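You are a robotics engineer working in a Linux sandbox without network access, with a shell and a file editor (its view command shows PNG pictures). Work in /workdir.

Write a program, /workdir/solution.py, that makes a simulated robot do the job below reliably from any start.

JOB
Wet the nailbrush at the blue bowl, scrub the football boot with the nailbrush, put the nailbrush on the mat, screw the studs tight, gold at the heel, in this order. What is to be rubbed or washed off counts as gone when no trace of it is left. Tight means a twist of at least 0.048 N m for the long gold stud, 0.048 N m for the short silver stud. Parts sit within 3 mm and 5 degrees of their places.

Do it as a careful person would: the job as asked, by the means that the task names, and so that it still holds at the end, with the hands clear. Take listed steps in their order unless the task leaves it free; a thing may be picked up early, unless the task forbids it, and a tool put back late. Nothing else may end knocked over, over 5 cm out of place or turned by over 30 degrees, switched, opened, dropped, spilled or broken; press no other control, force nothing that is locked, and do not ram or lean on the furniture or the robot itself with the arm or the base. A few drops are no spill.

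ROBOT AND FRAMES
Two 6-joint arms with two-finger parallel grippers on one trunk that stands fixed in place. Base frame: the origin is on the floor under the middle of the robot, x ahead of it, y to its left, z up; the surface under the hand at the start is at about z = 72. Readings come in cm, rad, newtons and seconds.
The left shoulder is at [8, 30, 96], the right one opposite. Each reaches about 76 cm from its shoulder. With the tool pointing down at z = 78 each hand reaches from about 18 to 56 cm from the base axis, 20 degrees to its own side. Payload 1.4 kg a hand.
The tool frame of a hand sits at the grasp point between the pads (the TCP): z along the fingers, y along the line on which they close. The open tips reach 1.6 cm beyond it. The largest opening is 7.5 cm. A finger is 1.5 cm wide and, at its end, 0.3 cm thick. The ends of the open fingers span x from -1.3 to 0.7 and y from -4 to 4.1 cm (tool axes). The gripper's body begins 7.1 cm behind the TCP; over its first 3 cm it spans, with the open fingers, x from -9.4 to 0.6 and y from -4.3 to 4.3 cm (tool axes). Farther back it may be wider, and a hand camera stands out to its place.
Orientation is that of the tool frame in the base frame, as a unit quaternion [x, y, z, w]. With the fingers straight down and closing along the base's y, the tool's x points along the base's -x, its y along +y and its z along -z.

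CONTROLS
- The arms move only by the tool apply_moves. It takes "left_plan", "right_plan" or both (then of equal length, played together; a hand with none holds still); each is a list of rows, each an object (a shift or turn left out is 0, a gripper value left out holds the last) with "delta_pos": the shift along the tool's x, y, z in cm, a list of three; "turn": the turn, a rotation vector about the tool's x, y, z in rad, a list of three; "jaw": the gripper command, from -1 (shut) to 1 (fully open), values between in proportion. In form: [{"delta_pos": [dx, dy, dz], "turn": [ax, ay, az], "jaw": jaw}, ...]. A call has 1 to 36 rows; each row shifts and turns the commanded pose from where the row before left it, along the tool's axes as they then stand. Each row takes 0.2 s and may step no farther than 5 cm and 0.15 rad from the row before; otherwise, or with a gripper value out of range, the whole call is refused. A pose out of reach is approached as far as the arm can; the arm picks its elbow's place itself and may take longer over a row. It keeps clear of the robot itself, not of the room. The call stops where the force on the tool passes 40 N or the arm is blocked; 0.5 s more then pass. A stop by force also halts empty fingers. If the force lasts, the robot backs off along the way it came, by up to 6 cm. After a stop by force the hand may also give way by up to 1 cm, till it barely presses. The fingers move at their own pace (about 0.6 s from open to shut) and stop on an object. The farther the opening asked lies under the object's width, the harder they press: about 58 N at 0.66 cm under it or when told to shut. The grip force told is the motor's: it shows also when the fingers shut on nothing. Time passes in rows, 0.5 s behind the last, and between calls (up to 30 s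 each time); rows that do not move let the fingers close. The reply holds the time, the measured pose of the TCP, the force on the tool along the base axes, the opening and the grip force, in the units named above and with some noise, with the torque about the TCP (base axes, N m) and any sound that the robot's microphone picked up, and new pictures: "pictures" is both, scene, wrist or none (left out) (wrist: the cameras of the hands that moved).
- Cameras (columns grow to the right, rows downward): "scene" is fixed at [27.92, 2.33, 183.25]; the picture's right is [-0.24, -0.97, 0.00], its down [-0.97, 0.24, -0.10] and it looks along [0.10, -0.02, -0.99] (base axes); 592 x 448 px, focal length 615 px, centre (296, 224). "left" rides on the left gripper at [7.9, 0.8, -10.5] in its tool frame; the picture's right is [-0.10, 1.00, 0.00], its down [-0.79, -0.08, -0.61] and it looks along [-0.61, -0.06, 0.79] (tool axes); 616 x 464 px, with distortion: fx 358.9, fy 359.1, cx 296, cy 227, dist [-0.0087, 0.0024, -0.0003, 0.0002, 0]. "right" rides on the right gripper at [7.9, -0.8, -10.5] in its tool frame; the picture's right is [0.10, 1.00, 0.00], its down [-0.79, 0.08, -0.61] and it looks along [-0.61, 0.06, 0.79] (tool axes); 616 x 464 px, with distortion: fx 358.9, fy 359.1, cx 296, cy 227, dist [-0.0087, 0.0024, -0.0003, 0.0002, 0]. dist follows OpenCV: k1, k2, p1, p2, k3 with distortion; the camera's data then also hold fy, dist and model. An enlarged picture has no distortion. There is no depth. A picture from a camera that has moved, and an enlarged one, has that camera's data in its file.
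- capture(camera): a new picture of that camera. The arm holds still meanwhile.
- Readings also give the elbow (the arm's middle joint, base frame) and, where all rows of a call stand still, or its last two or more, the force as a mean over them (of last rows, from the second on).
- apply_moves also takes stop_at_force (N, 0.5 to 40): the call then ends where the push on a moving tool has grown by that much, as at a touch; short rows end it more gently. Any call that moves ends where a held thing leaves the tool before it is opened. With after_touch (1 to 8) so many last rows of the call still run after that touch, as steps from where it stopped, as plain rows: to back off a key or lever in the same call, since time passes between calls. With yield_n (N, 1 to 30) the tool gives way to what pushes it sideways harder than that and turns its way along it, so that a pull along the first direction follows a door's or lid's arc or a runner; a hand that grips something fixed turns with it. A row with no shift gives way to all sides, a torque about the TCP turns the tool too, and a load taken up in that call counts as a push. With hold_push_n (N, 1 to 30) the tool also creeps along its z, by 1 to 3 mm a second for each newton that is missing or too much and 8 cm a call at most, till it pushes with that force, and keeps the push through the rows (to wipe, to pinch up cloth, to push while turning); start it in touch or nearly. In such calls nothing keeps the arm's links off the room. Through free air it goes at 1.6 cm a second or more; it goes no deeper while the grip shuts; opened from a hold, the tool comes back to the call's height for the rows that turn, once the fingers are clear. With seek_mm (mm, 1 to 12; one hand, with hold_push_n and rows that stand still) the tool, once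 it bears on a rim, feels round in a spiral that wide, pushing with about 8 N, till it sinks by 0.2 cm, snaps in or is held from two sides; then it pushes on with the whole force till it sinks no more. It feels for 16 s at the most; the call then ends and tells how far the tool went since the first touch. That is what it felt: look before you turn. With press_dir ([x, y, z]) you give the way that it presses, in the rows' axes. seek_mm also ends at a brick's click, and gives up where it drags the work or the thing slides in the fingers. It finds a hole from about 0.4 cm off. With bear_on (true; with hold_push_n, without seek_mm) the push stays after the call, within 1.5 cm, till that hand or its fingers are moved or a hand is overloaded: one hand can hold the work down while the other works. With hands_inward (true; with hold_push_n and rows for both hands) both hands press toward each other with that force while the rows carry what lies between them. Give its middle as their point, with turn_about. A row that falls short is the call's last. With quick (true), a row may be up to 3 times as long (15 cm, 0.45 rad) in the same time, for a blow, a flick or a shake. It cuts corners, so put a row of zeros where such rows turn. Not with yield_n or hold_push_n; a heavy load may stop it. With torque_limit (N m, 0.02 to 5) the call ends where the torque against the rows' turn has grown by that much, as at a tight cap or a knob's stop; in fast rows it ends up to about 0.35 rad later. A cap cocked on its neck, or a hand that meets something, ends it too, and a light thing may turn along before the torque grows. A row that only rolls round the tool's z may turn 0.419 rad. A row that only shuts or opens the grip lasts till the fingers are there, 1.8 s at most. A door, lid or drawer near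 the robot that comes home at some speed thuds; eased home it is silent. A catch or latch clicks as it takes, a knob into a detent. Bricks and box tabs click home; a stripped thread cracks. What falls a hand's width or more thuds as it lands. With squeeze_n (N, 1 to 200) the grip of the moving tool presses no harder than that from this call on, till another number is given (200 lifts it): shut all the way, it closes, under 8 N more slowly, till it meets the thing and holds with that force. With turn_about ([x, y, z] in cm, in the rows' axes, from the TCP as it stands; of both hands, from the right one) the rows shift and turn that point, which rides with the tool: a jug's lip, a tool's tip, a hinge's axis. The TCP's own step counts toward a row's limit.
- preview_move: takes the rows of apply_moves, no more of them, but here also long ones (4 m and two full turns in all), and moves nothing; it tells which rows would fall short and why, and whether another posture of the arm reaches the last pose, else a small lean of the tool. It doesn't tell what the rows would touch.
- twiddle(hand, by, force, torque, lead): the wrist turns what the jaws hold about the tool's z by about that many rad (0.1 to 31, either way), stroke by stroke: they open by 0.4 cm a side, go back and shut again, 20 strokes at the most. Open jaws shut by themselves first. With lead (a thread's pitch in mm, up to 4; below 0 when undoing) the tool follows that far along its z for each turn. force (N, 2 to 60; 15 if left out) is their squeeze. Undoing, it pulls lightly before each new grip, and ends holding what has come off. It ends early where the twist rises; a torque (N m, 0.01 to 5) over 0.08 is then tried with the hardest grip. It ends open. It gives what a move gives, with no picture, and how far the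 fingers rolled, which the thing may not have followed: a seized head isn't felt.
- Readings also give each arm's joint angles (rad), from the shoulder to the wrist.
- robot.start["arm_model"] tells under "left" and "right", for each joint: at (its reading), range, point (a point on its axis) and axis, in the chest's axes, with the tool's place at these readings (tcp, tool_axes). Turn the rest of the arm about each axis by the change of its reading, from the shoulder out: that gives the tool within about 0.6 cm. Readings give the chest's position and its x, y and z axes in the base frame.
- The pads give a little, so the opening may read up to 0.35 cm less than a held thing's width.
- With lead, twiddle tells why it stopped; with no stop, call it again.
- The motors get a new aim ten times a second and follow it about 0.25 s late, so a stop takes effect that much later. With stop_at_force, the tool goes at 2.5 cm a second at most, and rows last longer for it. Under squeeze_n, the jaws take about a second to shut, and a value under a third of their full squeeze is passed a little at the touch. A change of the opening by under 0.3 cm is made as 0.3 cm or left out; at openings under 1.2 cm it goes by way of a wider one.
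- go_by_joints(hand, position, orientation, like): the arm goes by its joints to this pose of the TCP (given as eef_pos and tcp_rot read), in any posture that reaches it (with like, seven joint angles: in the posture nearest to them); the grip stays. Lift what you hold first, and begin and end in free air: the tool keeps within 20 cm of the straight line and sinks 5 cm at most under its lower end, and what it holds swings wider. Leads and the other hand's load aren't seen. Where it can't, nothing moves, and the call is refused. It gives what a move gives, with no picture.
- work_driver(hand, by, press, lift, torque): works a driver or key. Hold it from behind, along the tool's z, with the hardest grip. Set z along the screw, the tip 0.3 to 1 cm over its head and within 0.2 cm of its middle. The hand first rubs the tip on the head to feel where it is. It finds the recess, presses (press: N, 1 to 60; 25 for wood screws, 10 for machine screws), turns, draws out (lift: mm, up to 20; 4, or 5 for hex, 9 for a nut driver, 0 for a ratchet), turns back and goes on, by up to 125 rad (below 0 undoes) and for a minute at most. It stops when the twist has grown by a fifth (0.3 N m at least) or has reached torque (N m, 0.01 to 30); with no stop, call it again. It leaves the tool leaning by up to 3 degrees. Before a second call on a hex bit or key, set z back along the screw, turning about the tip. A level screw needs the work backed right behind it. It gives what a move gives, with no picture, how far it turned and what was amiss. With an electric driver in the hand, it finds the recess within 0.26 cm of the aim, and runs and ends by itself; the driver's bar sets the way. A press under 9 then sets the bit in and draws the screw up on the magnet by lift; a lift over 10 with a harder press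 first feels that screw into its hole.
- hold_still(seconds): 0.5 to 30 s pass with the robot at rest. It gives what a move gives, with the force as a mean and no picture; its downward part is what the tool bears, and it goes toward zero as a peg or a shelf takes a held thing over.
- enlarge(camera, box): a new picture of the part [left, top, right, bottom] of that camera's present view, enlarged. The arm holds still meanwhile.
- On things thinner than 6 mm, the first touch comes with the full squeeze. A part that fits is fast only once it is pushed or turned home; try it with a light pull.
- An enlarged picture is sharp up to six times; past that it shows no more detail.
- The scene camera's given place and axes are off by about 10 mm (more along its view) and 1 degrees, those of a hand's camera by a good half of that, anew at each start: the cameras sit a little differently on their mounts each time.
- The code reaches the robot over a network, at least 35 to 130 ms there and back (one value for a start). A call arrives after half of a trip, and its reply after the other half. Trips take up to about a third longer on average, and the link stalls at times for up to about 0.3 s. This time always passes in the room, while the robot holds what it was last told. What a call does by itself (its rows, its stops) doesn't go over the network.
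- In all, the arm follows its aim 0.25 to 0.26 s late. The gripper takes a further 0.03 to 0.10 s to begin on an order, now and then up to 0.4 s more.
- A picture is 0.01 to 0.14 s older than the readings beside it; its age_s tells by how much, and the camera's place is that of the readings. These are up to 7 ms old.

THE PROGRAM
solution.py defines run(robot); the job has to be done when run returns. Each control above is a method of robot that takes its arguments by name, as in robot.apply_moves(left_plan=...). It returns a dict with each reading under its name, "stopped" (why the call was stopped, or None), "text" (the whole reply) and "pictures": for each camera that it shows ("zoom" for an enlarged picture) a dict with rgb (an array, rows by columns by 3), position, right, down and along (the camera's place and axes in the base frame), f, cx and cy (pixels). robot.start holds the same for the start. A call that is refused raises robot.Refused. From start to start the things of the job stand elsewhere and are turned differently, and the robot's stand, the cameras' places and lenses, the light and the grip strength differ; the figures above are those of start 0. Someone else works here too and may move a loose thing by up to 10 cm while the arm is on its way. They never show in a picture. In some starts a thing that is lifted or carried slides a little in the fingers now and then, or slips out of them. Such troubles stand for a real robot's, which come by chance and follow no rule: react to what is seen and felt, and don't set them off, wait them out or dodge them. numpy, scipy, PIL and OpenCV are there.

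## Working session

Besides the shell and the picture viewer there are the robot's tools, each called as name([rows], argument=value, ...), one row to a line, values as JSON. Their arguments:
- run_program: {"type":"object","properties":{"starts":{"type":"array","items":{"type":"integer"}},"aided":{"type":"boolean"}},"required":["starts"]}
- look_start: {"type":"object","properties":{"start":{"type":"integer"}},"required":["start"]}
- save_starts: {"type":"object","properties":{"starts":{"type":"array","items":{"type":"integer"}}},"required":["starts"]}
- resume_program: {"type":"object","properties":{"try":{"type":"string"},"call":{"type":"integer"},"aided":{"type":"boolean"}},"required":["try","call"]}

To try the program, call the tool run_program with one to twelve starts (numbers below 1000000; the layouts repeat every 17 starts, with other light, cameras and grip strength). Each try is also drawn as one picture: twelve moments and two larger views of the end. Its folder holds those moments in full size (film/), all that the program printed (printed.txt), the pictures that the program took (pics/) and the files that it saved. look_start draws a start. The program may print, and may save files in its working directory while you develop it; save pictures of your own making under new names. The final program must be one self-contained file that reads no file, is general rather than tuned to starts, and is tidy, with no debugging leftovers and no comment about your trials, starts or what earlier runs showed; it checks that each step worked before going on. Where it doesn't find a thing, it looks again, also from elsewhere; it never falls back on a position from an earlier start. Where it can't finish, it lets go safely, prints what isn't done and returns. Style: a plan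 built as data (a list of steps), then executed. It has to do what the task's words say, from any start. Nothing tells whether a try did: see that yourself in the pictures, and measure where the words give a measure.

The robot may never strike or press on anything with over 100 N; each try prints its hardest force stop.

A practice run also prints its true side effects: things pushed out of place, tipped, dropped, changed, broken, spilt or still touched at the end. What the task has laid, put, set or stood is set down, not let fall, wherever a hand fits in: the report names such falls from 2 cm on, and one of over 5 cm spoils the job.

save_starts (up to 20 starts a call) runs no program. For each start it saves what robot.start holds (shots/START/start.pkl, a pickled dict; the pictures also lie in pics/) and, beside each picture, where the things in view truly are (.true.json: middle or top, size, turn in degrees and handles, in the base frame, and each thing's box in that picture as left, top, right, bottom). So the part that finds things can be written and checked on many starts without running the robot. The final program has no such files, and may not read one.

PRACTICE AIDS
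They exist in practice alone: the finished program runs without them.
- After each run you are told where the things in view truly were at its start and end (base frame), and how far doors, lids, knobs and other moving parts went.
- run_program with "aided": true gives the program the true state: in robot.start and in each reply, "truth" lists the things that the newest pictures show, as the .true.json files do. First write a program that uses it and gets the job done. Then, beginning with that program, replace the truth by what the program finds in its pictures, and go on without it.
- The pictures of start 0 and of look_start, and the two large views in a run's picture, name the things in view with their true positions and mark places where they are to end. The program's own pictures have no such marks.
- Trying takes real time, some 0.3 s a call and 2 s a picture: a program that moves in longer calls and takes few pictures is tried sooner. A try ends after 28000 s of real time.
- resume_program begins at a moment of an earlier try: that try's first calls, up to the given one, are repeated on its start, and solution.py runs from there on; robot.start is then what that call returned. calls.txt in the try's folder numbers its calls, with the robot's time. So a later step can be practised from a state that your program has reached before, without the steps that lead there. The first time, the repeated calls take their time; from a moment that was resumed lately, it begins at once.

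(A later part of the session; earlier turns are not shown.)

```bash
cd /workdir; cat src/p1_core.py src/p2_arm.py
```

```text
import copy
import heapq
import itertools

import cv2
import numpy as np
from scipy import ndimage
from scipy.optimize import least_squares
from scipy.spatial.transform import Rotation

UP = np.array([0.0, 0.0, 1.0])
DEG = np.pi / 180


class Trouble(Exception):
    """A step could not be done."""


# ---------------------------------------------------------------- geometry

def unit(v):
    v = np.asarray(v, float)
    return v / np.linalg.norm(v, axis=-1, keepdims=True)


def wrap(angle, period=2 * np.pi):
    return (angle + period / 2) % period - period / 2


def spin(axis, angle):
    """Rotation matrices about one unit axis, for one angle or an array of them."""
    x, y, z = axis
    k = np.array([[0, -z, y], [z, 0, -x], [-y, x, 0]], float)
    a = np.asarray(angle, float)[..., None, None]
    return np.eye(3) + np.sin(a) * k + (1 - np.cos(a)) * (k @ k)


def from_vector(v):
    return Rotation.from_rotvec(v).as_matrix()


def to_vector(R):
    return Rotation.from_matrix(R).as_rotvec()


def attitude(yaw, lean):
    """Tool axes with a level closing line; lean > 0 points the fingers toward yaw, camera underneath."""
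    return spin(UP, yaw) @ spin((0, -1, 0), lean) @ np.diag([-1.0, 1.0, -1.0])


def heading(v):
    return np.arctan2(v[..., 1], v[..., 0])


def level(yaw):
    yaw = np.asarray(yaw, float)
    return np.stack([np.cos(yaw), np.sin(yaw), 0 * yaw], -1)


def between(a, b, step=4.0, turn=0.13, about=(0, 0, 0)):
    """Poses after a up to b; the tool point `about` goes in a straight line."""
    (p0, R0), (p1, R1) = a, b
    s0, s1 = p0 + R0 @ about, p1 + R1 @ about
    v = to_vector(R0.T @ R1)
    n = max(1, int(np.ceil(max(np.linalg.norm(s1 - s0) / step, np.linalg.norm(v) / turn))))
    t = np.arange(1, n + 1)[:, None] / n
    R = R0 @ from_vector(t * v)
    return list(zip(s0 + t * (s1 - s0) - R @ about, R))


def stack(poses):
    return np.array([p for p, _ in poses]), np.array([R for _, R in poses])


# ---------------------------------------------------------------- cameras

class View:
    """A picture with the pose and lens of its camera."""

    def __init__(self, picture, pose=None):
        self.rgb = picture["rgb"]
        self.focal = np.array([picture["f"], picture.get("fy", picture["f"])])
        self.centre = np.array([picture["cx"], picture["cy"]])
        self.dist = np.array(picture.get("dist", np.zeros(5)), float)
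        u, _, vt = np.linalg.svd(np.array([picture[k] for k in ("right", "down", "along")], float).T)
        self.p, self.R = pose or (np.array(picture["position"], float), u @ vt)
        self.size = np.array(self.rgb.shape[1::-1])

    def _bend(self, xy):
        r2 = np.minimum((xy ** 2).sum(-1, keepdims=True), 2.0)
        return 1 + self.dist[0] * r2 + self.dist[1] * r2 ** 2

    def pixels(self, points):
        d = (np.asarray(points, float) - self.p) @ self.R
        xy = d[..., :2] / np.maximum(d[..., 2:], 0.1)
        return xy * self._bend(xy) * self.focal + self.centre

    def slopes(self, pixels):
        xy = (np.asarray(pixels, float) - self.centre) / self.focal
        return xy / self._bend(xy)

    def rays(self, pixels):
        xy = self.slopes(pixels)
        return unit(np.concatenate([xy, np.ones_like(xy[..., :1])], -1)) @ self.R.T

    def on_plane(self, pixels, z):
        d = self.rays(pixels)
        return self.p + d * (z - self.p[2]) / np.minimum(d[..., 2:], -1e-3)

    def inside(self, pixels, border=0):
        return ((pixels >= border) & (pixels <= self.size - 1 - border)).all(-1)

    def scale(self, point):
        """Pixels per cm at a point."""
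        return self.focal[0] / ((point - self.p) @ self.R[:, 2])


# ---------------------------------------------------------------- arm kinematics

class Chain:
    """Nominal kinematics: a swivel, three parallel joints and a two-axis wrist."""

    def __init__(self, model, chest):
        self.index = [i for i, (lo, hi) in enumerate(model["range"]) if hi > lo]
        self.home = np.array(model["at"])[self.index]
        self.range = np.array(model["range"])[self.index]
        self.points = np.array(model["point"])[self.index] + chest
        self.axes = unit(np.array(model["axis"])[self.index])
        self.tcp = np.array(model["tcp"]) + chest
        u, _, vt = np.linalg.svd(np.array(model["tool_axes"]).T)
        self.tool = u @ vt
        P, A = self.points, self.axes
        self.wrist = P[4] + A[4] * ((P[5] - P[4]) @ A[4])
        self.out = np.cross(A[1], UP)

    def forward(self, q):
        """TCP, tool axes, joint points and joint axes; q may hold many postures."""
        q = np.asarray(q, float)
        R, t = np.eye(3), np.zeros(3)
        points, axes = [], []
        for i, (point, axis) in enumerate(zip(self.points, self.axes)):
            place = R @ point + t
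            R = R @ spin(axis, q[..., i] - self.home[i])
            t = place - R @ point
            points.append(place + 0 * t)
            axes.append(R @ axis)
        return R @ self.tcp + t, R @ self.tool, np.stack(points, -2), np.stack(axes, -2)

    def jacobian(self, q, about=(0, 0, 0)):
        p, R, points, axes = self.forward(q)
        return np.vstack([np.cross(axes, p + R @ about - points).T, axes.T])

    def inverse(self, p, R):
        """Joint angles with the elbow up; NaN where the pose is out of reach."""
        P, A = self.points, self.axes

        def flat(v):
            return v @ self.out + 1j * v[..., 2]

        def swept(axis, a, b):
            return np.arctan2(np.cross(a, b) @ axis, (a * b).sum(-1) - (a @ axis) * (b @ axis))

        wrist = p + R @ (self.tool.T @ (self.wrist - self.tcp))
        swivel = swept(A[0], self.wrist - P[0], wrist - P[0])
        back = spin(A[0], -swivel)
        rest = back @ R @ self.tool.T
        roll_axis = rest @ A[5]
        side = np.cross(A[4], A[5]) @ A[1]
        yaw = (np.arcsin(np.clip(roll_axis @ A[1], -1, 1)) - np.arcsin(A[5] @ A[1])) * np.sign(side)
        yawed = spin(A[4], yaw)
        pitch = swept(A[1], yawed @ A[5], roll_axis)
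        pitched = spin(A[1], pitch)
        roll = swept(A[5], A[4], np.swapaxes(pitched @ yawed, -1, -2) @ rest @ A[4])
        wrist = (back @ (wrist - P[0])[..., None])[..., 0] + P[0]
        span = flat(wrist - pitched @ (self.wrist - P[3]) - P[1])
        upper, fore = flat(P[2] - P[1]), flat(P[3] - P[2])
        cosine = (abs(span) ** 2 - abs(upper) ** 2 - abs(fore) ** 2) / (2 * abs(upper) * abs(fore))
        fold = np.where(abs(cosine) < 1, np.arccos(np.clip(cosine, -1, 1)), np.nan)
        elbow = fold + np.angle(fore / upper)
        shoulder = np.angle((upper + fore * np.exp(-1j * elbow)) * np.conj(span))
        return self.home + np.stack([swivel, shoulder, elbow, wrap(pitch - shoulder - elbow), yaw, roll], -1)

    def margin(self, q):
        """How far (rad) a posture is from the joints' ends and from the stretched elbow."""
        P = self.points
        straight = self.home[2] - np.arccos(unit(P[2] - P[1]) @ unit(P[3] - P[2]))
        room = np.minimum(q - self.range[:, 0], self.range[:, 1] - q) - [0, 0, 0, 0, 0.15, 0]
        return np.nan_to_num(np.minimum(room.min(-1), (q[..., 2] - straight - 0.2) / 2), nan=-1.0)

    def shoulder_load(self, q):
        """Rough gravity torque (N m) at the shoulder."""
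        _, _, P, A = self.forward(q)
        lever = ((P - P[..., 1:2, :]) * np.cross(A[..., 1:2, :], UP)).sum(-1)
        return 0.098 * (1.1 * lever[..., 2] + 0.5 * lever[..., 3] + 1.4 * lever[..., 5])


# ---------------------------------------------------------------- one soft arm with its camera

TIP = np.array([0.55, 0.0, 1.5])          # fingertip corner that the hand camera sees, tool frame
TIP_HALF = 0.13                           # from the pad to the middle of that corner
FULL_OPENING = 7.5
BACKLASH = np.array([0.17, 0.06, 0.04, 0.04, 0.1, 0.08]) * DEG
STICKING = np.array([2.2, 3.0, 3.0, 3.0, 2.5, 2.5]) * 1e-3
# Unknowns of the calibration: joint zeros, foot shift, camera shift, camera turn, sag, backlash.
SPREAD = np.r_[[0.04] * 6, [1.5] * 3, [0.8] * 3, [0.012] * 3, 0.0005, [0.0008] * 6]


class Arm:
    """Moves the true fingertips through true poses, in spite of friction and wrong joint zeros."""

    def __init__(self, robot, side):
        self.robot, self.side = robot, side
        start = robot.start
        self.chain = Chain(start["arm_model"][side], np.array(start["chest position"]))
        self.base = self.chain.points[0]
        self.error = np.zeros(len(SPREAD))
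        self.friction = np.array([[5.0, 2.4, 18.0, 13.0, 11.0, 11.0], [5.0, 2.2, 14.0, 13.0, 11.0, 11.0]]) * 1e-3
        self.sense = np.zeros(6)
        self.sightings = []
        self.tips = None
        self.jaw = 1.0
        self.q = self.chain.home
        self._read(start)
        self.aim = self.q.copy()
        view = View(start["pictures"][side])
        p, R = self.chain.forward(self.q)[:2]
        self.mount = R.T @ (view.p - p), R.T @ view.R
        self.lens = view
        self.brightest = np.zeros(view.rgb.shape[:2], np.uint8)

    # -- model

    def _read(self, reply):
        self.reply = reply
        q = np.array(reply[self.side + "_joint angles"])[self.chain.index]
        J = self.chain.jacobian(q)[:3]
        miss = np.array(reply[self.side + "_eef_pos"]) - self.chain.forward(q)[0]
        q = q + J.T @ np.linalg.solve(J @ J.T + 500 * np.eye(3), miss)
        self.moved, self.q = q - self.q, q
        self.opening = reply[self.side + "_opening"]
        self.force = np.array(reply.get(self.side + "_mean force", reply[self.side + "_contact_force"]))
        return reply

    def _bias(self, q, sense, error):
        bias = error[:6] - (BACKLASH + error[16:]) * sense + 0 * q
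        bias[..., 1] += error[15] * (self.chain.shoulder_load(q) - 8)
        return bias

    def pose_at(self, q, sense=0.0, error=None):
        error = self.error if error is None else error
        p, R = self.chain.forward(q + self._bias(q, sense, error))[:2]
        return p + error[6:9], R

    def pose(self):
        return self.pose_at(self.q, self.sense)

    def joints(self, p, R):
        """Motor angles that put the true tool at a pose (backlash aside)."""
        q = self.chain.inverse(p - self.error[6:9], R)
        return q - self._bias(q, 0.0, self.error)

    def camera(self, pose=None, error=None):
        """Pose of the hand camera for a pose of the tool; in the tool's own frame without one."""
        error = self.error if error is None else error
        p, R = pose or (np.zeros(3), np.eye(3))
        return p + R @ (self.mount[0] + error[9:12]), R @ self.mount[1] @ from_vector(error[12:15])

    def calibrate(self):
        """Fit the arm's and the camera's errors to all landmarks seen so far and to the fingertips."""
        seen = self.sightings[-24:] + self.sightings[:-24][:12]
        q, sense = np.array([s[0] for s in seen]), np.array([s[1] for s in seen])

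        def slopes(points, p, R):
            d = (points - p) @ R
            return (d[:, :2] / d[:, 2:]).ravel()

        whiten = []
        for (_, _, points, _, noise), p, R in zip(seen, *self.camera(self.pose_at(q, sense))):
            here = slopes(points, p, R)
            play = [slopes(points, p + d, R) - here for d in 0.035 * np.eye(3)]
            play += [slopes(points, p, from_vector(d) @ R) - here for d in 0.0015 * np.eye(3)]
            spread = np.array(play).T @ np.array(play) + noise ** 2 * np.eye(len(here))
            whiten.append(np.linalg.inv(np.linalg.cholesky(spread)))
        tips = TIP + np.outer([-1, 1], [0, FULL_OPENING / 2 + TIP_HALF, 0])

        def misfit(x):
            error = x * SPREAD
            cameras = zip(*self.camera(self.pose_at(q, sense, error), error))
            parts = [w @ (slopes(s[2], *c) - s[3].ravel()) for w, s, c in zip(whiten, seen, cameras)]
            if self.tips is not None:
                parts.append((slopes(tips, *self.camera(None, error)) - self.tips.ravel()) / 0.0005)
            return np.concatenate(parts + [x])

        fit = least_squares(misfit, self.error / SPREAD, loss="soft_l1", f_scale=2.5, max_nfev=15)
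        self.error = fit.x * SPREAD
        return float(np.sqrt(np.mean(fit.fun ** 2)))

    # -- pictures

    def view(self, picture):
        return View(picture, self.camera(self.pose()))

    def look(self):
        return self.view(self.robot.capture(camera=self.side)["pictures"][self.side])

    def zoom(self, point, width):
        """An enlarged picture about `width` cm wide around a point."""
        self.lens.p, self.lens.R = self.camera(self.pose())
        size = self.lens.size
        half = size / 2 * np.clip(width * self.lens.scale(point) / size[0], 1 / 6, 1.0)
        middle = np.clip(self.lens.pixels(point), half, size - half)
        box = [float(v) for v in np.r_[middle - half, middle + half]]
        return self.view(self.robot.enlarge(camera=self.side, box=box)["pictures"]["zoom"])

    # -- motion

    def _drag(self, q, sense):
        """How far the aim has to lead each joint to keep it moving."""
        drag = np.where(sense < 0, self.friction[0], self.friction[1]) * sense
        drag[..., 1] *= np.maximum(self.chain.shoulder_load(q), 3.0)
        return drag

    def _rows(self, aims, jaws):
        rows, last = [], self.chain.forward(self.aim)[:2]
        for pose, jaw in zip(zip(*self.chain.forward(np.array(aims))[:2]), jaws):
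            for p, R in between(last, pose, 4.9, 0.148):
                rows.append({"delta_pos": (last[1].T @ (p - last[0])).tolist(),
                             "turn": to_vector(last[1].T @ R).tolist(), "jaw": float(jaw)})
                last = p, R
        return rows

    def send(self, aims, jaws=None, **options):
        """Play motor aims, one to a row; True if they ran to the end."""
        jaws = [self.jaw] * len(aims) if jaws is None else jaws
        rows = self._rows(aims, jaws)
        self.aim, self.jaw = np.array(aims[-1]), jaws[-1]
        for first in range(0, len(rows), 36):
            reply = self._read(self.robot.apply_moves(**{self.side + "_plan": rows[first:first + 36]}, **options))
            if reply["stopped"]:
                self.aim = self.q + 0.5 * self._drag(self.q, self.sense)
                return False
        ahead = (self.aim - self.q) / (0.6 * self._drag(self.q, np.ones(6)))
        self.sense = np.where(abs(self.moved) > 0.001, np.clip(ahead, -1, 1), self.sense)
        return True

    def aims(self, path):
        """Motor aims that lead the joints through a row of postures."""
        if not (self.chain.margin(path) > -0.02).all():
            raise Trouble(f"the {self.side} arm cannot reach there")
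        lash = BACKLASH + self.error[16:]
        sense, last, aims = self.sense, self.q - lash * self.sense, []
        for q in path:
            sense = np.clip(sense + (q - last) / 0.002, -1, 1)
            aims.append(q + lash * sense + self._drag(q, sense))
            last = q
        return list(np.clip(aims, self.chain.range[:, 0] + 0.003, self.chain.range[:, 1] - 0.003))

    def follow(self, poses, rest=1, jaws=None, **options):
        aims = self.aims(self.joints(*stack(poses)))
        return self.send(aims + aims[-1:] * rest, jaws and list(jaws) + jaws[-1:] * rest, **options)

    def line(self, pose, step=4.0, turn=0.13, about=(0, 0, 0), **options):
        return self.follow(between(self.pose(), pose, step, turn, about), **options)

    def set_opening(self, width, rest=2, **options):
        self.jaw = float(np.clip(2 * width / FULL_OPENING - 1, -1, 1))
        return self.send([self.aim] * rest, **options)

    def resync(self):
        """Make the robot's aim and the one kept here the same again; in free air only."""
        p, R = self.chain.forward(self.aim)[:2]
        like = np.zeros(7)
        like[self.chain.index] = self.aim
        self._read(self.robot.go_by_joints(hand=self.side, position=p.tolist(), like=like.tolist(),
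                                           orientation=Rotation.from_matrix(R).as_quat().tolist()))

    def nudge(self, miss, about, weight):
        """A small correction by as few joints as will do, since each of them sticks and slips."""
        A, b = weight @ self.chain.jacobian(self.q, about), weight @ miss
        best = (b @ b * 0.8, np.zeros(6))
        doubt = STICKING + 0.5 * BACKLASH
        for used in itertools.product((False, True), repeat=6):
            used, step = np.array(used), np.zeros(6)
            if used.any():
                B = A[:, used]
                step[used] = np.linalg.solve(B.T @ B + 2 * np.eye(used.sum()), B.T @ b)
                cost = ((A @ step - b) ** 2).sum() + 0.3 * ((B * doubt[used]) ** 2).sum()
                best = min(best, (cost, step), key=lambda c: c[0])
        step = best[1]
        if not step.any():
            return False
        sense = np.where(step != 0, np.sign(step), self.sense)
        lead = self._drag(self.q, sense)
        stuck = (sense * (self.aim - self.q) > 0.6 * abs(lead)) & (abs(self.moved) < 0.0007)
        lead = np.where(stuck, sense * np.maximum(abs(lead), abs(self.aim - self.q)), lead)
        step = step + (BACKLASH + self.error[16:]) * (sense - self.sense)
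        self.send([self.q + np.where(step != 0, step + lead, 0.2 * lead)] * 2)
        return True

    def relax(self, rest=1, **options):
        """Take the lead off the joints, so that they do not creep on."""
        return self.send([self.q + 0.2 * self._drag(self.q, self.sense)] * rest, **options)

    def settle(self, pose, about=(0, 0, 0), within=(0.1, 0.1, 0.1), axes=np.eye(3), tries=6):
        """Bring the tool point `about` to its place in a pose, within tolerances along the given axes."""
        weight = np.zeros((6, 6))
        weight[:3, :3], weight[3:, 3:] = (axes * (0.1 / np.array(within))).T, np.diag([2.5, 2.5, 2.0])
        for attempt in range(tries + 1):
            p, R = self.pose()
            miss = np.r_[pose[0] - p + (pose[1] - R) @ about, to_vector(pose[1] @ R.T)]
            if abs(weight @ miss).max() < 0.1:
                return True
            if attempt == tries or not self.nudge(miss, about, weight):
                return False
```

```bash
cd /workdir; cat src/p3_boot.py src/p4_stud.py
```

```text
# ---------------------------------------------------------------- the boot on its board

# Sizes of the workpiece, from the middle of the sole; y runs toward the heel.
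SOCKETS = np.array([[2.01, 9.57, 0], [-2.07, 9.57, 0], [3.32, -2.88, 0],
                    [-2.94, -2.88, 0], [2.50, -8.55, 0], [-2.97, -8.55, 0]])
RACK, BOARD, TABLE = -12.6, -13.5, -14.4
RACK_HOLES = np.array([[-12.5, y, RACK] for y in np.arange(-12.5, 13, 5)])


def dark_spots(view):
    """Middles of small black holes in a light surface."""
    value = cv2.GaussianBlur(view.rgb.astype(np.float32), (0, 0), 0.6).max(2)
    light = cv2.morphologyEx(value, cv2.MORPH_CLOSE, cv2.getStructuringElement(cv2.MORPH_ELLIPSE, (25, 25)))
    _, labels, stats, _ = cv2.connectedComponentsWithStats(((value < 0.45 * light) & (light > 110)).astype(np.uint8))
    spots = []
    for i, (x, y, w, h, area) in enumerate(stats):
        if not (4 <= area <= 400 and view.inside(np.array([[x, y], [x + w, y + h]]), 5).all()):
            continue
        box = np.s_[y - 4:y + h + 4, x - 4:x + w + 4]
        blob = (labels[box] == i).astype(np.uint8)
        near, far = cv2.dilate(blob, np.ones((5, 5))), cv2.dilate(blob, np.ones((7, 7)))
        rim = value[box][far > near]
        if rim.min() > 90 and rim.std() < 0.13 * rim.mean():
            weight = np.clip((0.9 - value[box] / np.median(rim)) / 0.5, 0, 1) * near
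            spots.append(np.array(ndimage.center_of_mass(weight)[::-1]) + (x - 4, y - 4))
    return np.array(spots).reshape(-1, 2)


def camera_fit(view, points, slopes):
    """Camera pose that fits landmarks best, and the largest miss in pixels."""
    def miss(x):
        d = (points - view.p - x[:3]) @ (from_vector(x[3:]) @ view.R)
        return np.r_[(d[:, :2] / d[:, 2:] - slopes).ravel() * view.focal[0], x[:3] * 0.03, x[3:]]

    fit = least_squares(miss, np.zeros(6), method="lm")
    return (view.p + fit.x[:3], from_vector(fit.x[3:]) @ view.R), abs(fit.fun[:-6]).max()


def match_pattern(pattern, found, fits):
    """Lay a flat pattern on found points; `fits(factor, shift)` says which layings are allowed."""
    model, spots = pattern @ [1, 1j], found @ [1, 1j]
    best = (np.inf, None)
    for (i, j), (a, b) in itertools.product(itertools.combinations(range(len(model)), 2),
                                            itertools.permutations(range(len(spots)), 2)):
        factor = (spots[a] - spots[b]) / (model[i] - model[j])
        laid = spots[a] + factor * (model - model[i])
        if fits(factor, (laid - model).mean()):
            gaps = abs(laid[:, None] - spots)
            cost = np.minimum(gaps.min(1), 0.9).sum()
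            if cost < best[0]:
                best = cost, np.where(gaps.min(1) < 0.9, gaps.argmin(1), -1)
    return best[1]


def finger_tips(arm):
    """Both open fingertips in the hand camera; the fingers are what stayed dark in every picture."""
    fine = cv2.resize(arm.brightest.astype(np.float32), None, fx=4, fy=4, interpolation=cv2.INTER_CUBIC)
    arm.lens.p, arm.lens.R = arm.camera()
    middle = 4 * arm.lens.pixels(TIP)[0]
    tips = []
    for side in (-1, 1):
        u, v = (4 * arm.lens.pixels(TIP + [0, side * FULL_OPENING / 2, 0])).astype(int)
        part = fine[v - 160:v + 280]
        labels = cv2.connectedComponents((part < (np.percentile(part[:, u - 200:u + 200], 70) + 50) / 2).astype(np.uint8))[1]
        root = labels[-1, u - 200:u + 200]
        if not root.any():
            return None
        rows, columns = np.nonzero(labels == np.bincount(root[root > 0]).argmax())
        height = np.where(side * (columns - middle) > 0, rows + side * 0.25 * columns, np.inf)
        top = height < height.min() + 12
        if not (150 < top.sum() < 520 and rows[top].min() > 0):
            return None
        tips.append((np.array([columns[top].mean(), rows[top].mean() + v - 160]) + 0.5) / 4 - 0.5)
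    return arm.lens.slopes(np.array(tips))


class Boot:
    """The boot, sole up, with the board and the stud rack that it is mounted with."""

    def __init__(self, middle, yaw):
        self.p, self.R, self.yaw = np.array(middle, float), spin(UP, yaw), yaw
        self.sockets = self.world(SOCKETS)
        self.holes = self.world(RACK_HOLES)
        self.free = [True] * len(SOCKETS)

    def world(self, points):
        return self.p + np.asarray(points, float) @ self.R.T

    def local(self, points):
        return (points - self.p) @ self.R

    def sight(self, arm, view):
        """Note the sockets and rack holes in a wrist picture as landmarks for the arm's calibration."""
        spots = dark_spots(view)
        if len(spots) < 4:
            return False
        slopes, sockets = view.slopes(spots), self.sockets[self.free]
        marks = np.vstack([sockets, self.holes])
        guess = View.__new__(View)
        guess.__dict__.update(view.__dict__)
        if len(arm.sightings) < 3:
            size = np.linalg.norm(self.p - view.p)
            near = np.argsort(np.linalg.norm(spots - view.pixels(self.p), axis=1))[:16]
            pairs = match_pattern(view.slopes(view.pixels(sockets)) * size, slopes[near] * size,
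                                  lambda factor, shift: abs(factor - 1) < 0.22 and abs(shift) < 7)
            if pairs is None or (pairs >= 0).sum() < 5:
                return False
            (guess.p, guess.R), miss = camera_fit(view, sockets[pairs >= 0], slopes[near][pairs[pairs >= 0]])
            if miss > 1.0:
                return False
        gaps = np.linalg.norm(guess.pixels(marks)[:, None] - spots, axis=2)
        used = np.nonzero(gaps.min(1) < 13)[0]
        while len(used) >= 4:
            seen = slopes[gaps.argmin(1)[used]]
            (guess.p, guess.R), miss = camera_fit(view, marks[used], seen)
            if miss < 0.7:
                arm.sightings.append((arm.q, arm.sense, marks[used], seen, 0.15 / view.focal[0]))
                return True
            used = np.delete(used, np.linalg.norm(guess.slopes(guess.pixels(marks[used])) - seen, axis=1).argmax())
        return False


def viewpoint(arm, target, yaw, lean, distance, row):
    """Tool pose from which the hand camera has a target at mid-width in a given picture row."""
    R = attitude(yaw, lean)
    place, axes = arm.camera()
    ray = axes @ unit([0, (row - arm.lens.centre[1]) / arm.lens.focal[1], 1])
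    return target - R @ (place + distance * ray), R


# ---------------------------------------------------------------- a stud and its outline

FLATS = 1.7                               # across the flats
CORNER = FLATS / np.sqrt(3)
HEX = np.array([0, 0.05, 0.8, 0.9])        # heights of the underside, the flats' two ends and the cone's foot
HEX_RADII = np.array([0.94, CORNER, CORNER, 0.88])
PIN, PIN_RADIUS = 0.5, 0.245
CONES = {"gold": np.array([0.8, 0.36, 1.9, 0.21]),      # foot radius, tip radius, height, rounding
         "silver": np.array([0.8, 0.4, 1.5, 0.19])}
HEX_NORMALS = level((np.arange(6) + 0.5) * np.pi / 3)


def hidden(points, eye, solid):
    """Which points a convex solid (plane normals, offsets) hides from the eye."""
    normals, offsets = solid
    outside, rate = points @ normals.T - offsets, (eye - points) @ normals.T
    t = -outside / np.where(abs(rate) < 1e-9, 1e-9, rate)
    return np.where(rate < 0, t, 0).max(1).clip(0) < np.where(rate >= 0, t, 1).min(1).clip(None, 1)


class Body:
    """A rigid thing of known shape; `score` tells how well its edges were last seen."""

    CENTRE = np.zeros(3)

    def __init__(self, p, R):
        self.p, self.R, self.score = np.array(p, float), R, 0.0

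    @property
    def axis(self):
        return self.R[:, 2]

    @property
    def middle(self):
        return self.p + self.R @ self.CENTRE

    @property
    def tilt(self):
        return np.arccos(np.clip(self.axis[2], -1, 1))

    def placed(self, p, R):
        twin = copy.copy(self)
        twin.p, twin.R = p, R
        return twin

    def carried(self, pose):
        return self.placed(pose[0] + pose[1] @ self.p, pose[1] @ self.R)

    def seen_from(self, pose):
        return self.placed((self.p - pose[0]) @ pose[1], pose[1].T @ self.R)


class Rings(Body):
    """Circles round one axis."""

    def __init__(self, p, radii):
        super().__init__(p, np.eye(3))
        self.radii = radii

    def edges(self, eye):
        around = level(np.arange(48) * np.pi / 24) @ self.R.T
        along = np.cross(self.axis, around)
        length = np.linalg.norm(np.cross(along, unit(eye - self.p)), axis=1) * np.pi / 24
        return (np.vstack([self.p + around * r for r in self.radii]), np.vstack([along] * len(self.radii)),
                np.concatenate([length * r for r in self.radii]))


class Stud(Body):
    """p is the middle of the hexagon's underside, z runs up the cone, x to a corner."""

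    CENTRE = np.array([0, 0, 0.425])

    def __init__(self, kind, p, R):
        super().__init__(p, R)
        self.kind = kind

    @property
    def tip(self):
        return self.p - PIN * self.axis

    def solid(self):
        normals = np.vstack([HEX_NORMALS, UP, -UP]) @ self.R.T
        return normals, normals @ self.p + np.r_[[FLATS / 2] * 6, CONES[self.kind][2], 0] + 0.05

    def hull(self):
        _, tip, height, rounding = CONES[self.kind]
        ring = level(np.arange(12) * np.pi / 6)
        return self.p + np.vstack([ring[::2] * CORNER, ring[::2] * CORNER + HEX[2] * UP, ring * PIN_RADIUS - PIN * UP,
                                   ring * (tip + rounding) + (height - 0.06) * UP]) @ self.R.T

    def edges(self, eye, count=6):
        """Points, directions and lengths of the edges that show from a viewpoint."""
        foot, tip, height, rounding = CONES[self.kind]
        eye = (eye - self.p) @ self.R
        t = ((np.arange(count) + 0.5) / count)[:, None]
        parts = []

        def segment(a, b, worth=1.0):
            parts.append((a + (0.08 + 0.84 * t) * (b - a), np.tile(unit(b - a), (count, 1)),
                          np.full(count, worth * np.linalg.norm(b - a) / count)))

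        def arc(points, around, radius, keep, worth=1.0):
            parts.append((points[keep], np.cross(UP, around)[keep],
                          np.full(keep.sum(), worth * 2 * np.pi * radius / len(around))))

        corners = level(np.arange(7) * np.pi / 3)
        rings = [corners * radius + z * UP for radius, z in zip(HEX_RADII, HEX)]
        facing = [np.full(6, eye[2] < 0)]
        for low, high in zip(rings, rings[1:]):
            facing.append((np.cross(low[1:] - low[:-1], (high - low)[:-1]) * (eye - low[:-1])).sum(1) > 0)
        facing.append(np.full(6, eye[2] > HEX[3]))
        for i in range(6):
            if facing[2][i] or facing[2][i - 1]:
                segment(rings[1][i], rings[2][i])
            for k, ring in enumerate(rings):
                if facing[k][i] or facing[k + 1][i]:
                    segment(ring[i], ring[i + 1], 0.5 if facing[k][i] and facing[k + 1][i] and k != 2 else 1.0)

        slope = np.arctan2(foot - tip - rounding, height - rounding - HEX[3])
        bend = tip * np.array([1, 0, 0]) + (height - rounding) * UP
        around = level((np.arange(5 * count) + 0.5) * 2 * np.pi / (5 * count))
        ray = unit(eye - HEX[3] * UP)
        away, side = np.hypot(*ray[:2]) + 1e-9, heading(ray)
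        cosine = -np.tan(slope) * ray[2] / away
        for sign in (-1, 1):
            if abs(cosine) < 1:
                out = level(side + sign * np.arccos(cosine))
                segment(out * foot + HEX[3] * UP,
                        out * (tip + rounding * np.cos(slope)) + (bend[2] + rounding * np.sin(slope)) * UP)
            out = level(side + sign * np.pi / 2) * PIN_RADIUS
            segment(out, out - (PIN - 0.06) * UP)
        rise = np.arctan(-(around @ ray) / (ray[2] + 1e-9))[:, None]
        arc(around * (tip + rounding * np.cos(rise)) + UP * (bend[2] + rounding * np.sin(rise)),
            around, tip + rounding, rise[:, 0] > slope)
        arc(around * foot + HEX[3] * UP, around, foot, (around @ ray) * np.cos(slope) + ray[2] * np.sin(slope) > 0.1, 0.5)
        arc(around * (PIN_RADIUS - 0.03) - (PIN - 0.02) * UP, around, PIN_RADIUS, (around @ ray) * ray[2] > 0.05)

        points, along, length = (np.concatenate(x) for x in zip(*parts))
        sides = around[::max(1, count // 3)] * np.cos(slope) + UP * np.sin(slope)
        body = (np.vstack([HEX_NORMALS, UP, -UP]), np.r_[[FLATS / 2] * 6, HEX[2], -HEX[1]] - 0.02)
        cone = (np.vstack([sides, UP, -UP]),
                np.r_[[foot * np.cos(slope) + HEX[3] * np.sin(slope)] * len(sides), height - 0.06, -HEX[2]] - 0.05)
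        keep = ~hidden(points, eye, body) & ~hidden(points, eye, cone)
        length = length * np.linalg.norm(np.cross(along, ray), axis=1)
        return self.p + points[keep] @ self.R.T, along[keep] @ self.R.T, length[keep]


class Sketch:
    """A close picture prepared for finding edges near a point; `solids` may hide parts of it."""

    def __init__(self, view, point, solids=()):
        self.view, self.solids = view, solids
        self.scale = view.scale(point)
        self.tone = np.log(view.rgb.astype(np.float32) + 14)
        self.blurred = {}

    def image(self, blur):
        if blur not in self.blurred:
            self.blurred[blur] = cv2.GaussianBlur(self.tone, (0, 0), max(0.7, blur * self.scale))
        return self.blurred[blur]

    def visible(self, points):
        keep = self.view.inside(self.view.pixels(points), 3)
        for solid in self.solids:
            keep &= ~hidden(points, self.view.p, solid)
        return keep

    def offsets(self, points, along, reach):
        """Across each edge: its direction, how far the nearest clear edge lies, and how clear that is."""
        across = unit(np.cross(points - self.view.p, along))
        s = np.linspace(-1.2, 1.2, 25) * reach
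        strip = points[:, None, None] + s[:, None, None] * across[:, None, None] \
            + np.array([-0.05, 0, 0.05])[:, None] * along[:, None, None]
        at = self.view.pixels(strip).reshape(len(points), -1, 2).astype(np.float32)
        tone = cv2.remap(self.image(reach / 10), at[..., 0], at[..., 1], cv2.INTER_LINEAR, borderMode=cv2.BORDER_REPLICATE)
        tone = tone.reshape(len(points), 25, 3, 3)
        jump = np.linalg.norm((tone[:, 4:] - tone[:, :-4]).mean(2), axis=2)
        peak = (jump[:, 1:-1] >= jump[:, :-2]) & (jump[:, 1:-1] >= jump[:, 2:])
        clear = jump[:, 1:-1] / (jump[:, 1:-1] + 0.2) * peak
        i = (clear * np.exp(-0.8 * (s[3:-3] / reach) ** 2)).argmax(1)
        rows = np.arange(len(points))
        a, b, c = (jump[rows, i + k] for k in range(3))
        fine = np.clip(0.5 * (a - c) / np.minimum(a - 2 * b + c, -1e-6), -0.5, 0.5)
        return across, s[3:-3][i] + fine * (s[1] - s[0]), clear[rows, i]


def refine(guess, sketches, reaches=(0.25, 0.25, 0.15, 0.15, 0.08, 0.08, 0.05, 0.05), loose=(0.3, 0.3)):
    """Move a body's model onto the edges in the pictures; `loose` is the doubt (cm, rad) of the guess."""
    body = guess.placed(guess.p, guess.R)
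    prior = np.repeat(1 / np.square(loose), 3)
    for reach in reaches:
        H = np.diag(prior)
        g = prior * np.r_[guess.middle - body.middle, to_vector(guess.R @ body.R.T)]
        support = total = 0.0
        for sketch in sketches:
            points, along, length = body.edges(sketch.view.p)
            keep = sketch.visible(points)
            if keep.sum() > 5:
                across, offset, clear = sketch.offsets(points[keep], along[keep], reach)
                fit = length[keep] * clear / (1 + (offset / (0.35 * reach)) ** 2)
                J = np.hstack([across, np.cross(points[keep] - body.middle, across)])
                weight = fit * 60 / reach ** 2
                H, g = H + (J.T * weight) @ J, g + (J.T * weight) @ offset
                support, total = support + fit.sum(), total + length[keep].sum()
        step = np.linalg.solve(H, g)
        middle, body.R = body.middle + step[:3], from_vector(step[3:]) @ body.R
        body.p = middle - body.R @ body.CENTRE
    body.score = support / (total + 2.0)
    return body


def resting_poses(kind):
    """The ways in which a stud can lie on level ground, at every heading."""
    on_cone = 109 if kind == "gold" else 120
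    for tilt, roll, span in ((0, 0, 60), (180, 0, 60), (35, 0, 360), (42, 30, 360), (90, 30, 360),
                             (on_cone, 30, 360), (on_cone + 7, 0, 360)):
        for yaw in np.arange(0, span, 15):
            stud = Stud(kind, np.zeros(3), spin(UP, yaw * DEG) @ spin((0, 1, 0), tilt * DEG) @ spin(UP, roll * DEG))
            stud.p = -stud.middle * [1, 1, 0] - stud.hull()[:, 2].min() * UP
            yield stud


def recognise(sketch, guesses, span=0.9, keep=8):
    """The guesses that fit a picture best, each slid across the view by up to `span` cm."""
    view, grid = sketch.view, 16.0
    shrink = grid / sketch.scale
    tone = cv2.resize(sketch.image(0.025), None, fx=shrink * 2, fy=shrink * 2, interpolation=cv2.INTER_AREA)
    gx, gy = cv2.Sobel(tone, -1, 1, 0) / 4, cv2.Sobel(tone, -1, 0, 1) / 4
    maps, reach = [], int(span * grid)
    for angle in np.arange(12) * np.pi / 12:
        across = np.linalg.norm(gy * np.cos(angle) - gx * np.sin(angle), axis=2)
        along = np.linalg.norm(gx * np.cos(angle) + gy * np.sin(angle), axis=2)
        clear = np.clip(across - 1.5 * along, 0, None)
        clear = cv2.dilate(cv2.blur(clear / (clear + 0.15), (3, 3)), np.ones((3, 3)))
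        maps.append(np.pad(cv2.resize(clear, None, fx=0.5, fy=0.5, interpolation=cv2.INTER_AREA), reach))
    windows = np.lib.stride_tricks.sliding_window_view(np.array(maps), (2 * reach + 1,) * 2, (1, 2))
    found = []
    for stud in guesses:
        points, along, length = stud.edges(view.p, 4)
        at = view.pixels(points)
        bins = np.round(heading(view.pixels(points + 0.05 * along) - at) * 12 / np.pi).astype(int) % 12
        u, v = np.clip(np.round((at + 0.5) * shrink - 0.5).astype(int), 0, np.array(windows.shape[2:0:-1]) - 1).T
        length = length * sketch.visible(points)
        score = np.tensordot(length, windows[bins, v, u], 1) / (length.sum() + 4)
        row, column = np.unravel_index(score.argmax(), score.shape)
        moved = stud.placed(stud.p + view.R[:, :2] @ [column - reach, row - reach] / grid, stud.R)
        moved.score = score.max()
        found.append(moved)
    return sorted(found, key=lambda s: -s.score)[:keep]
```

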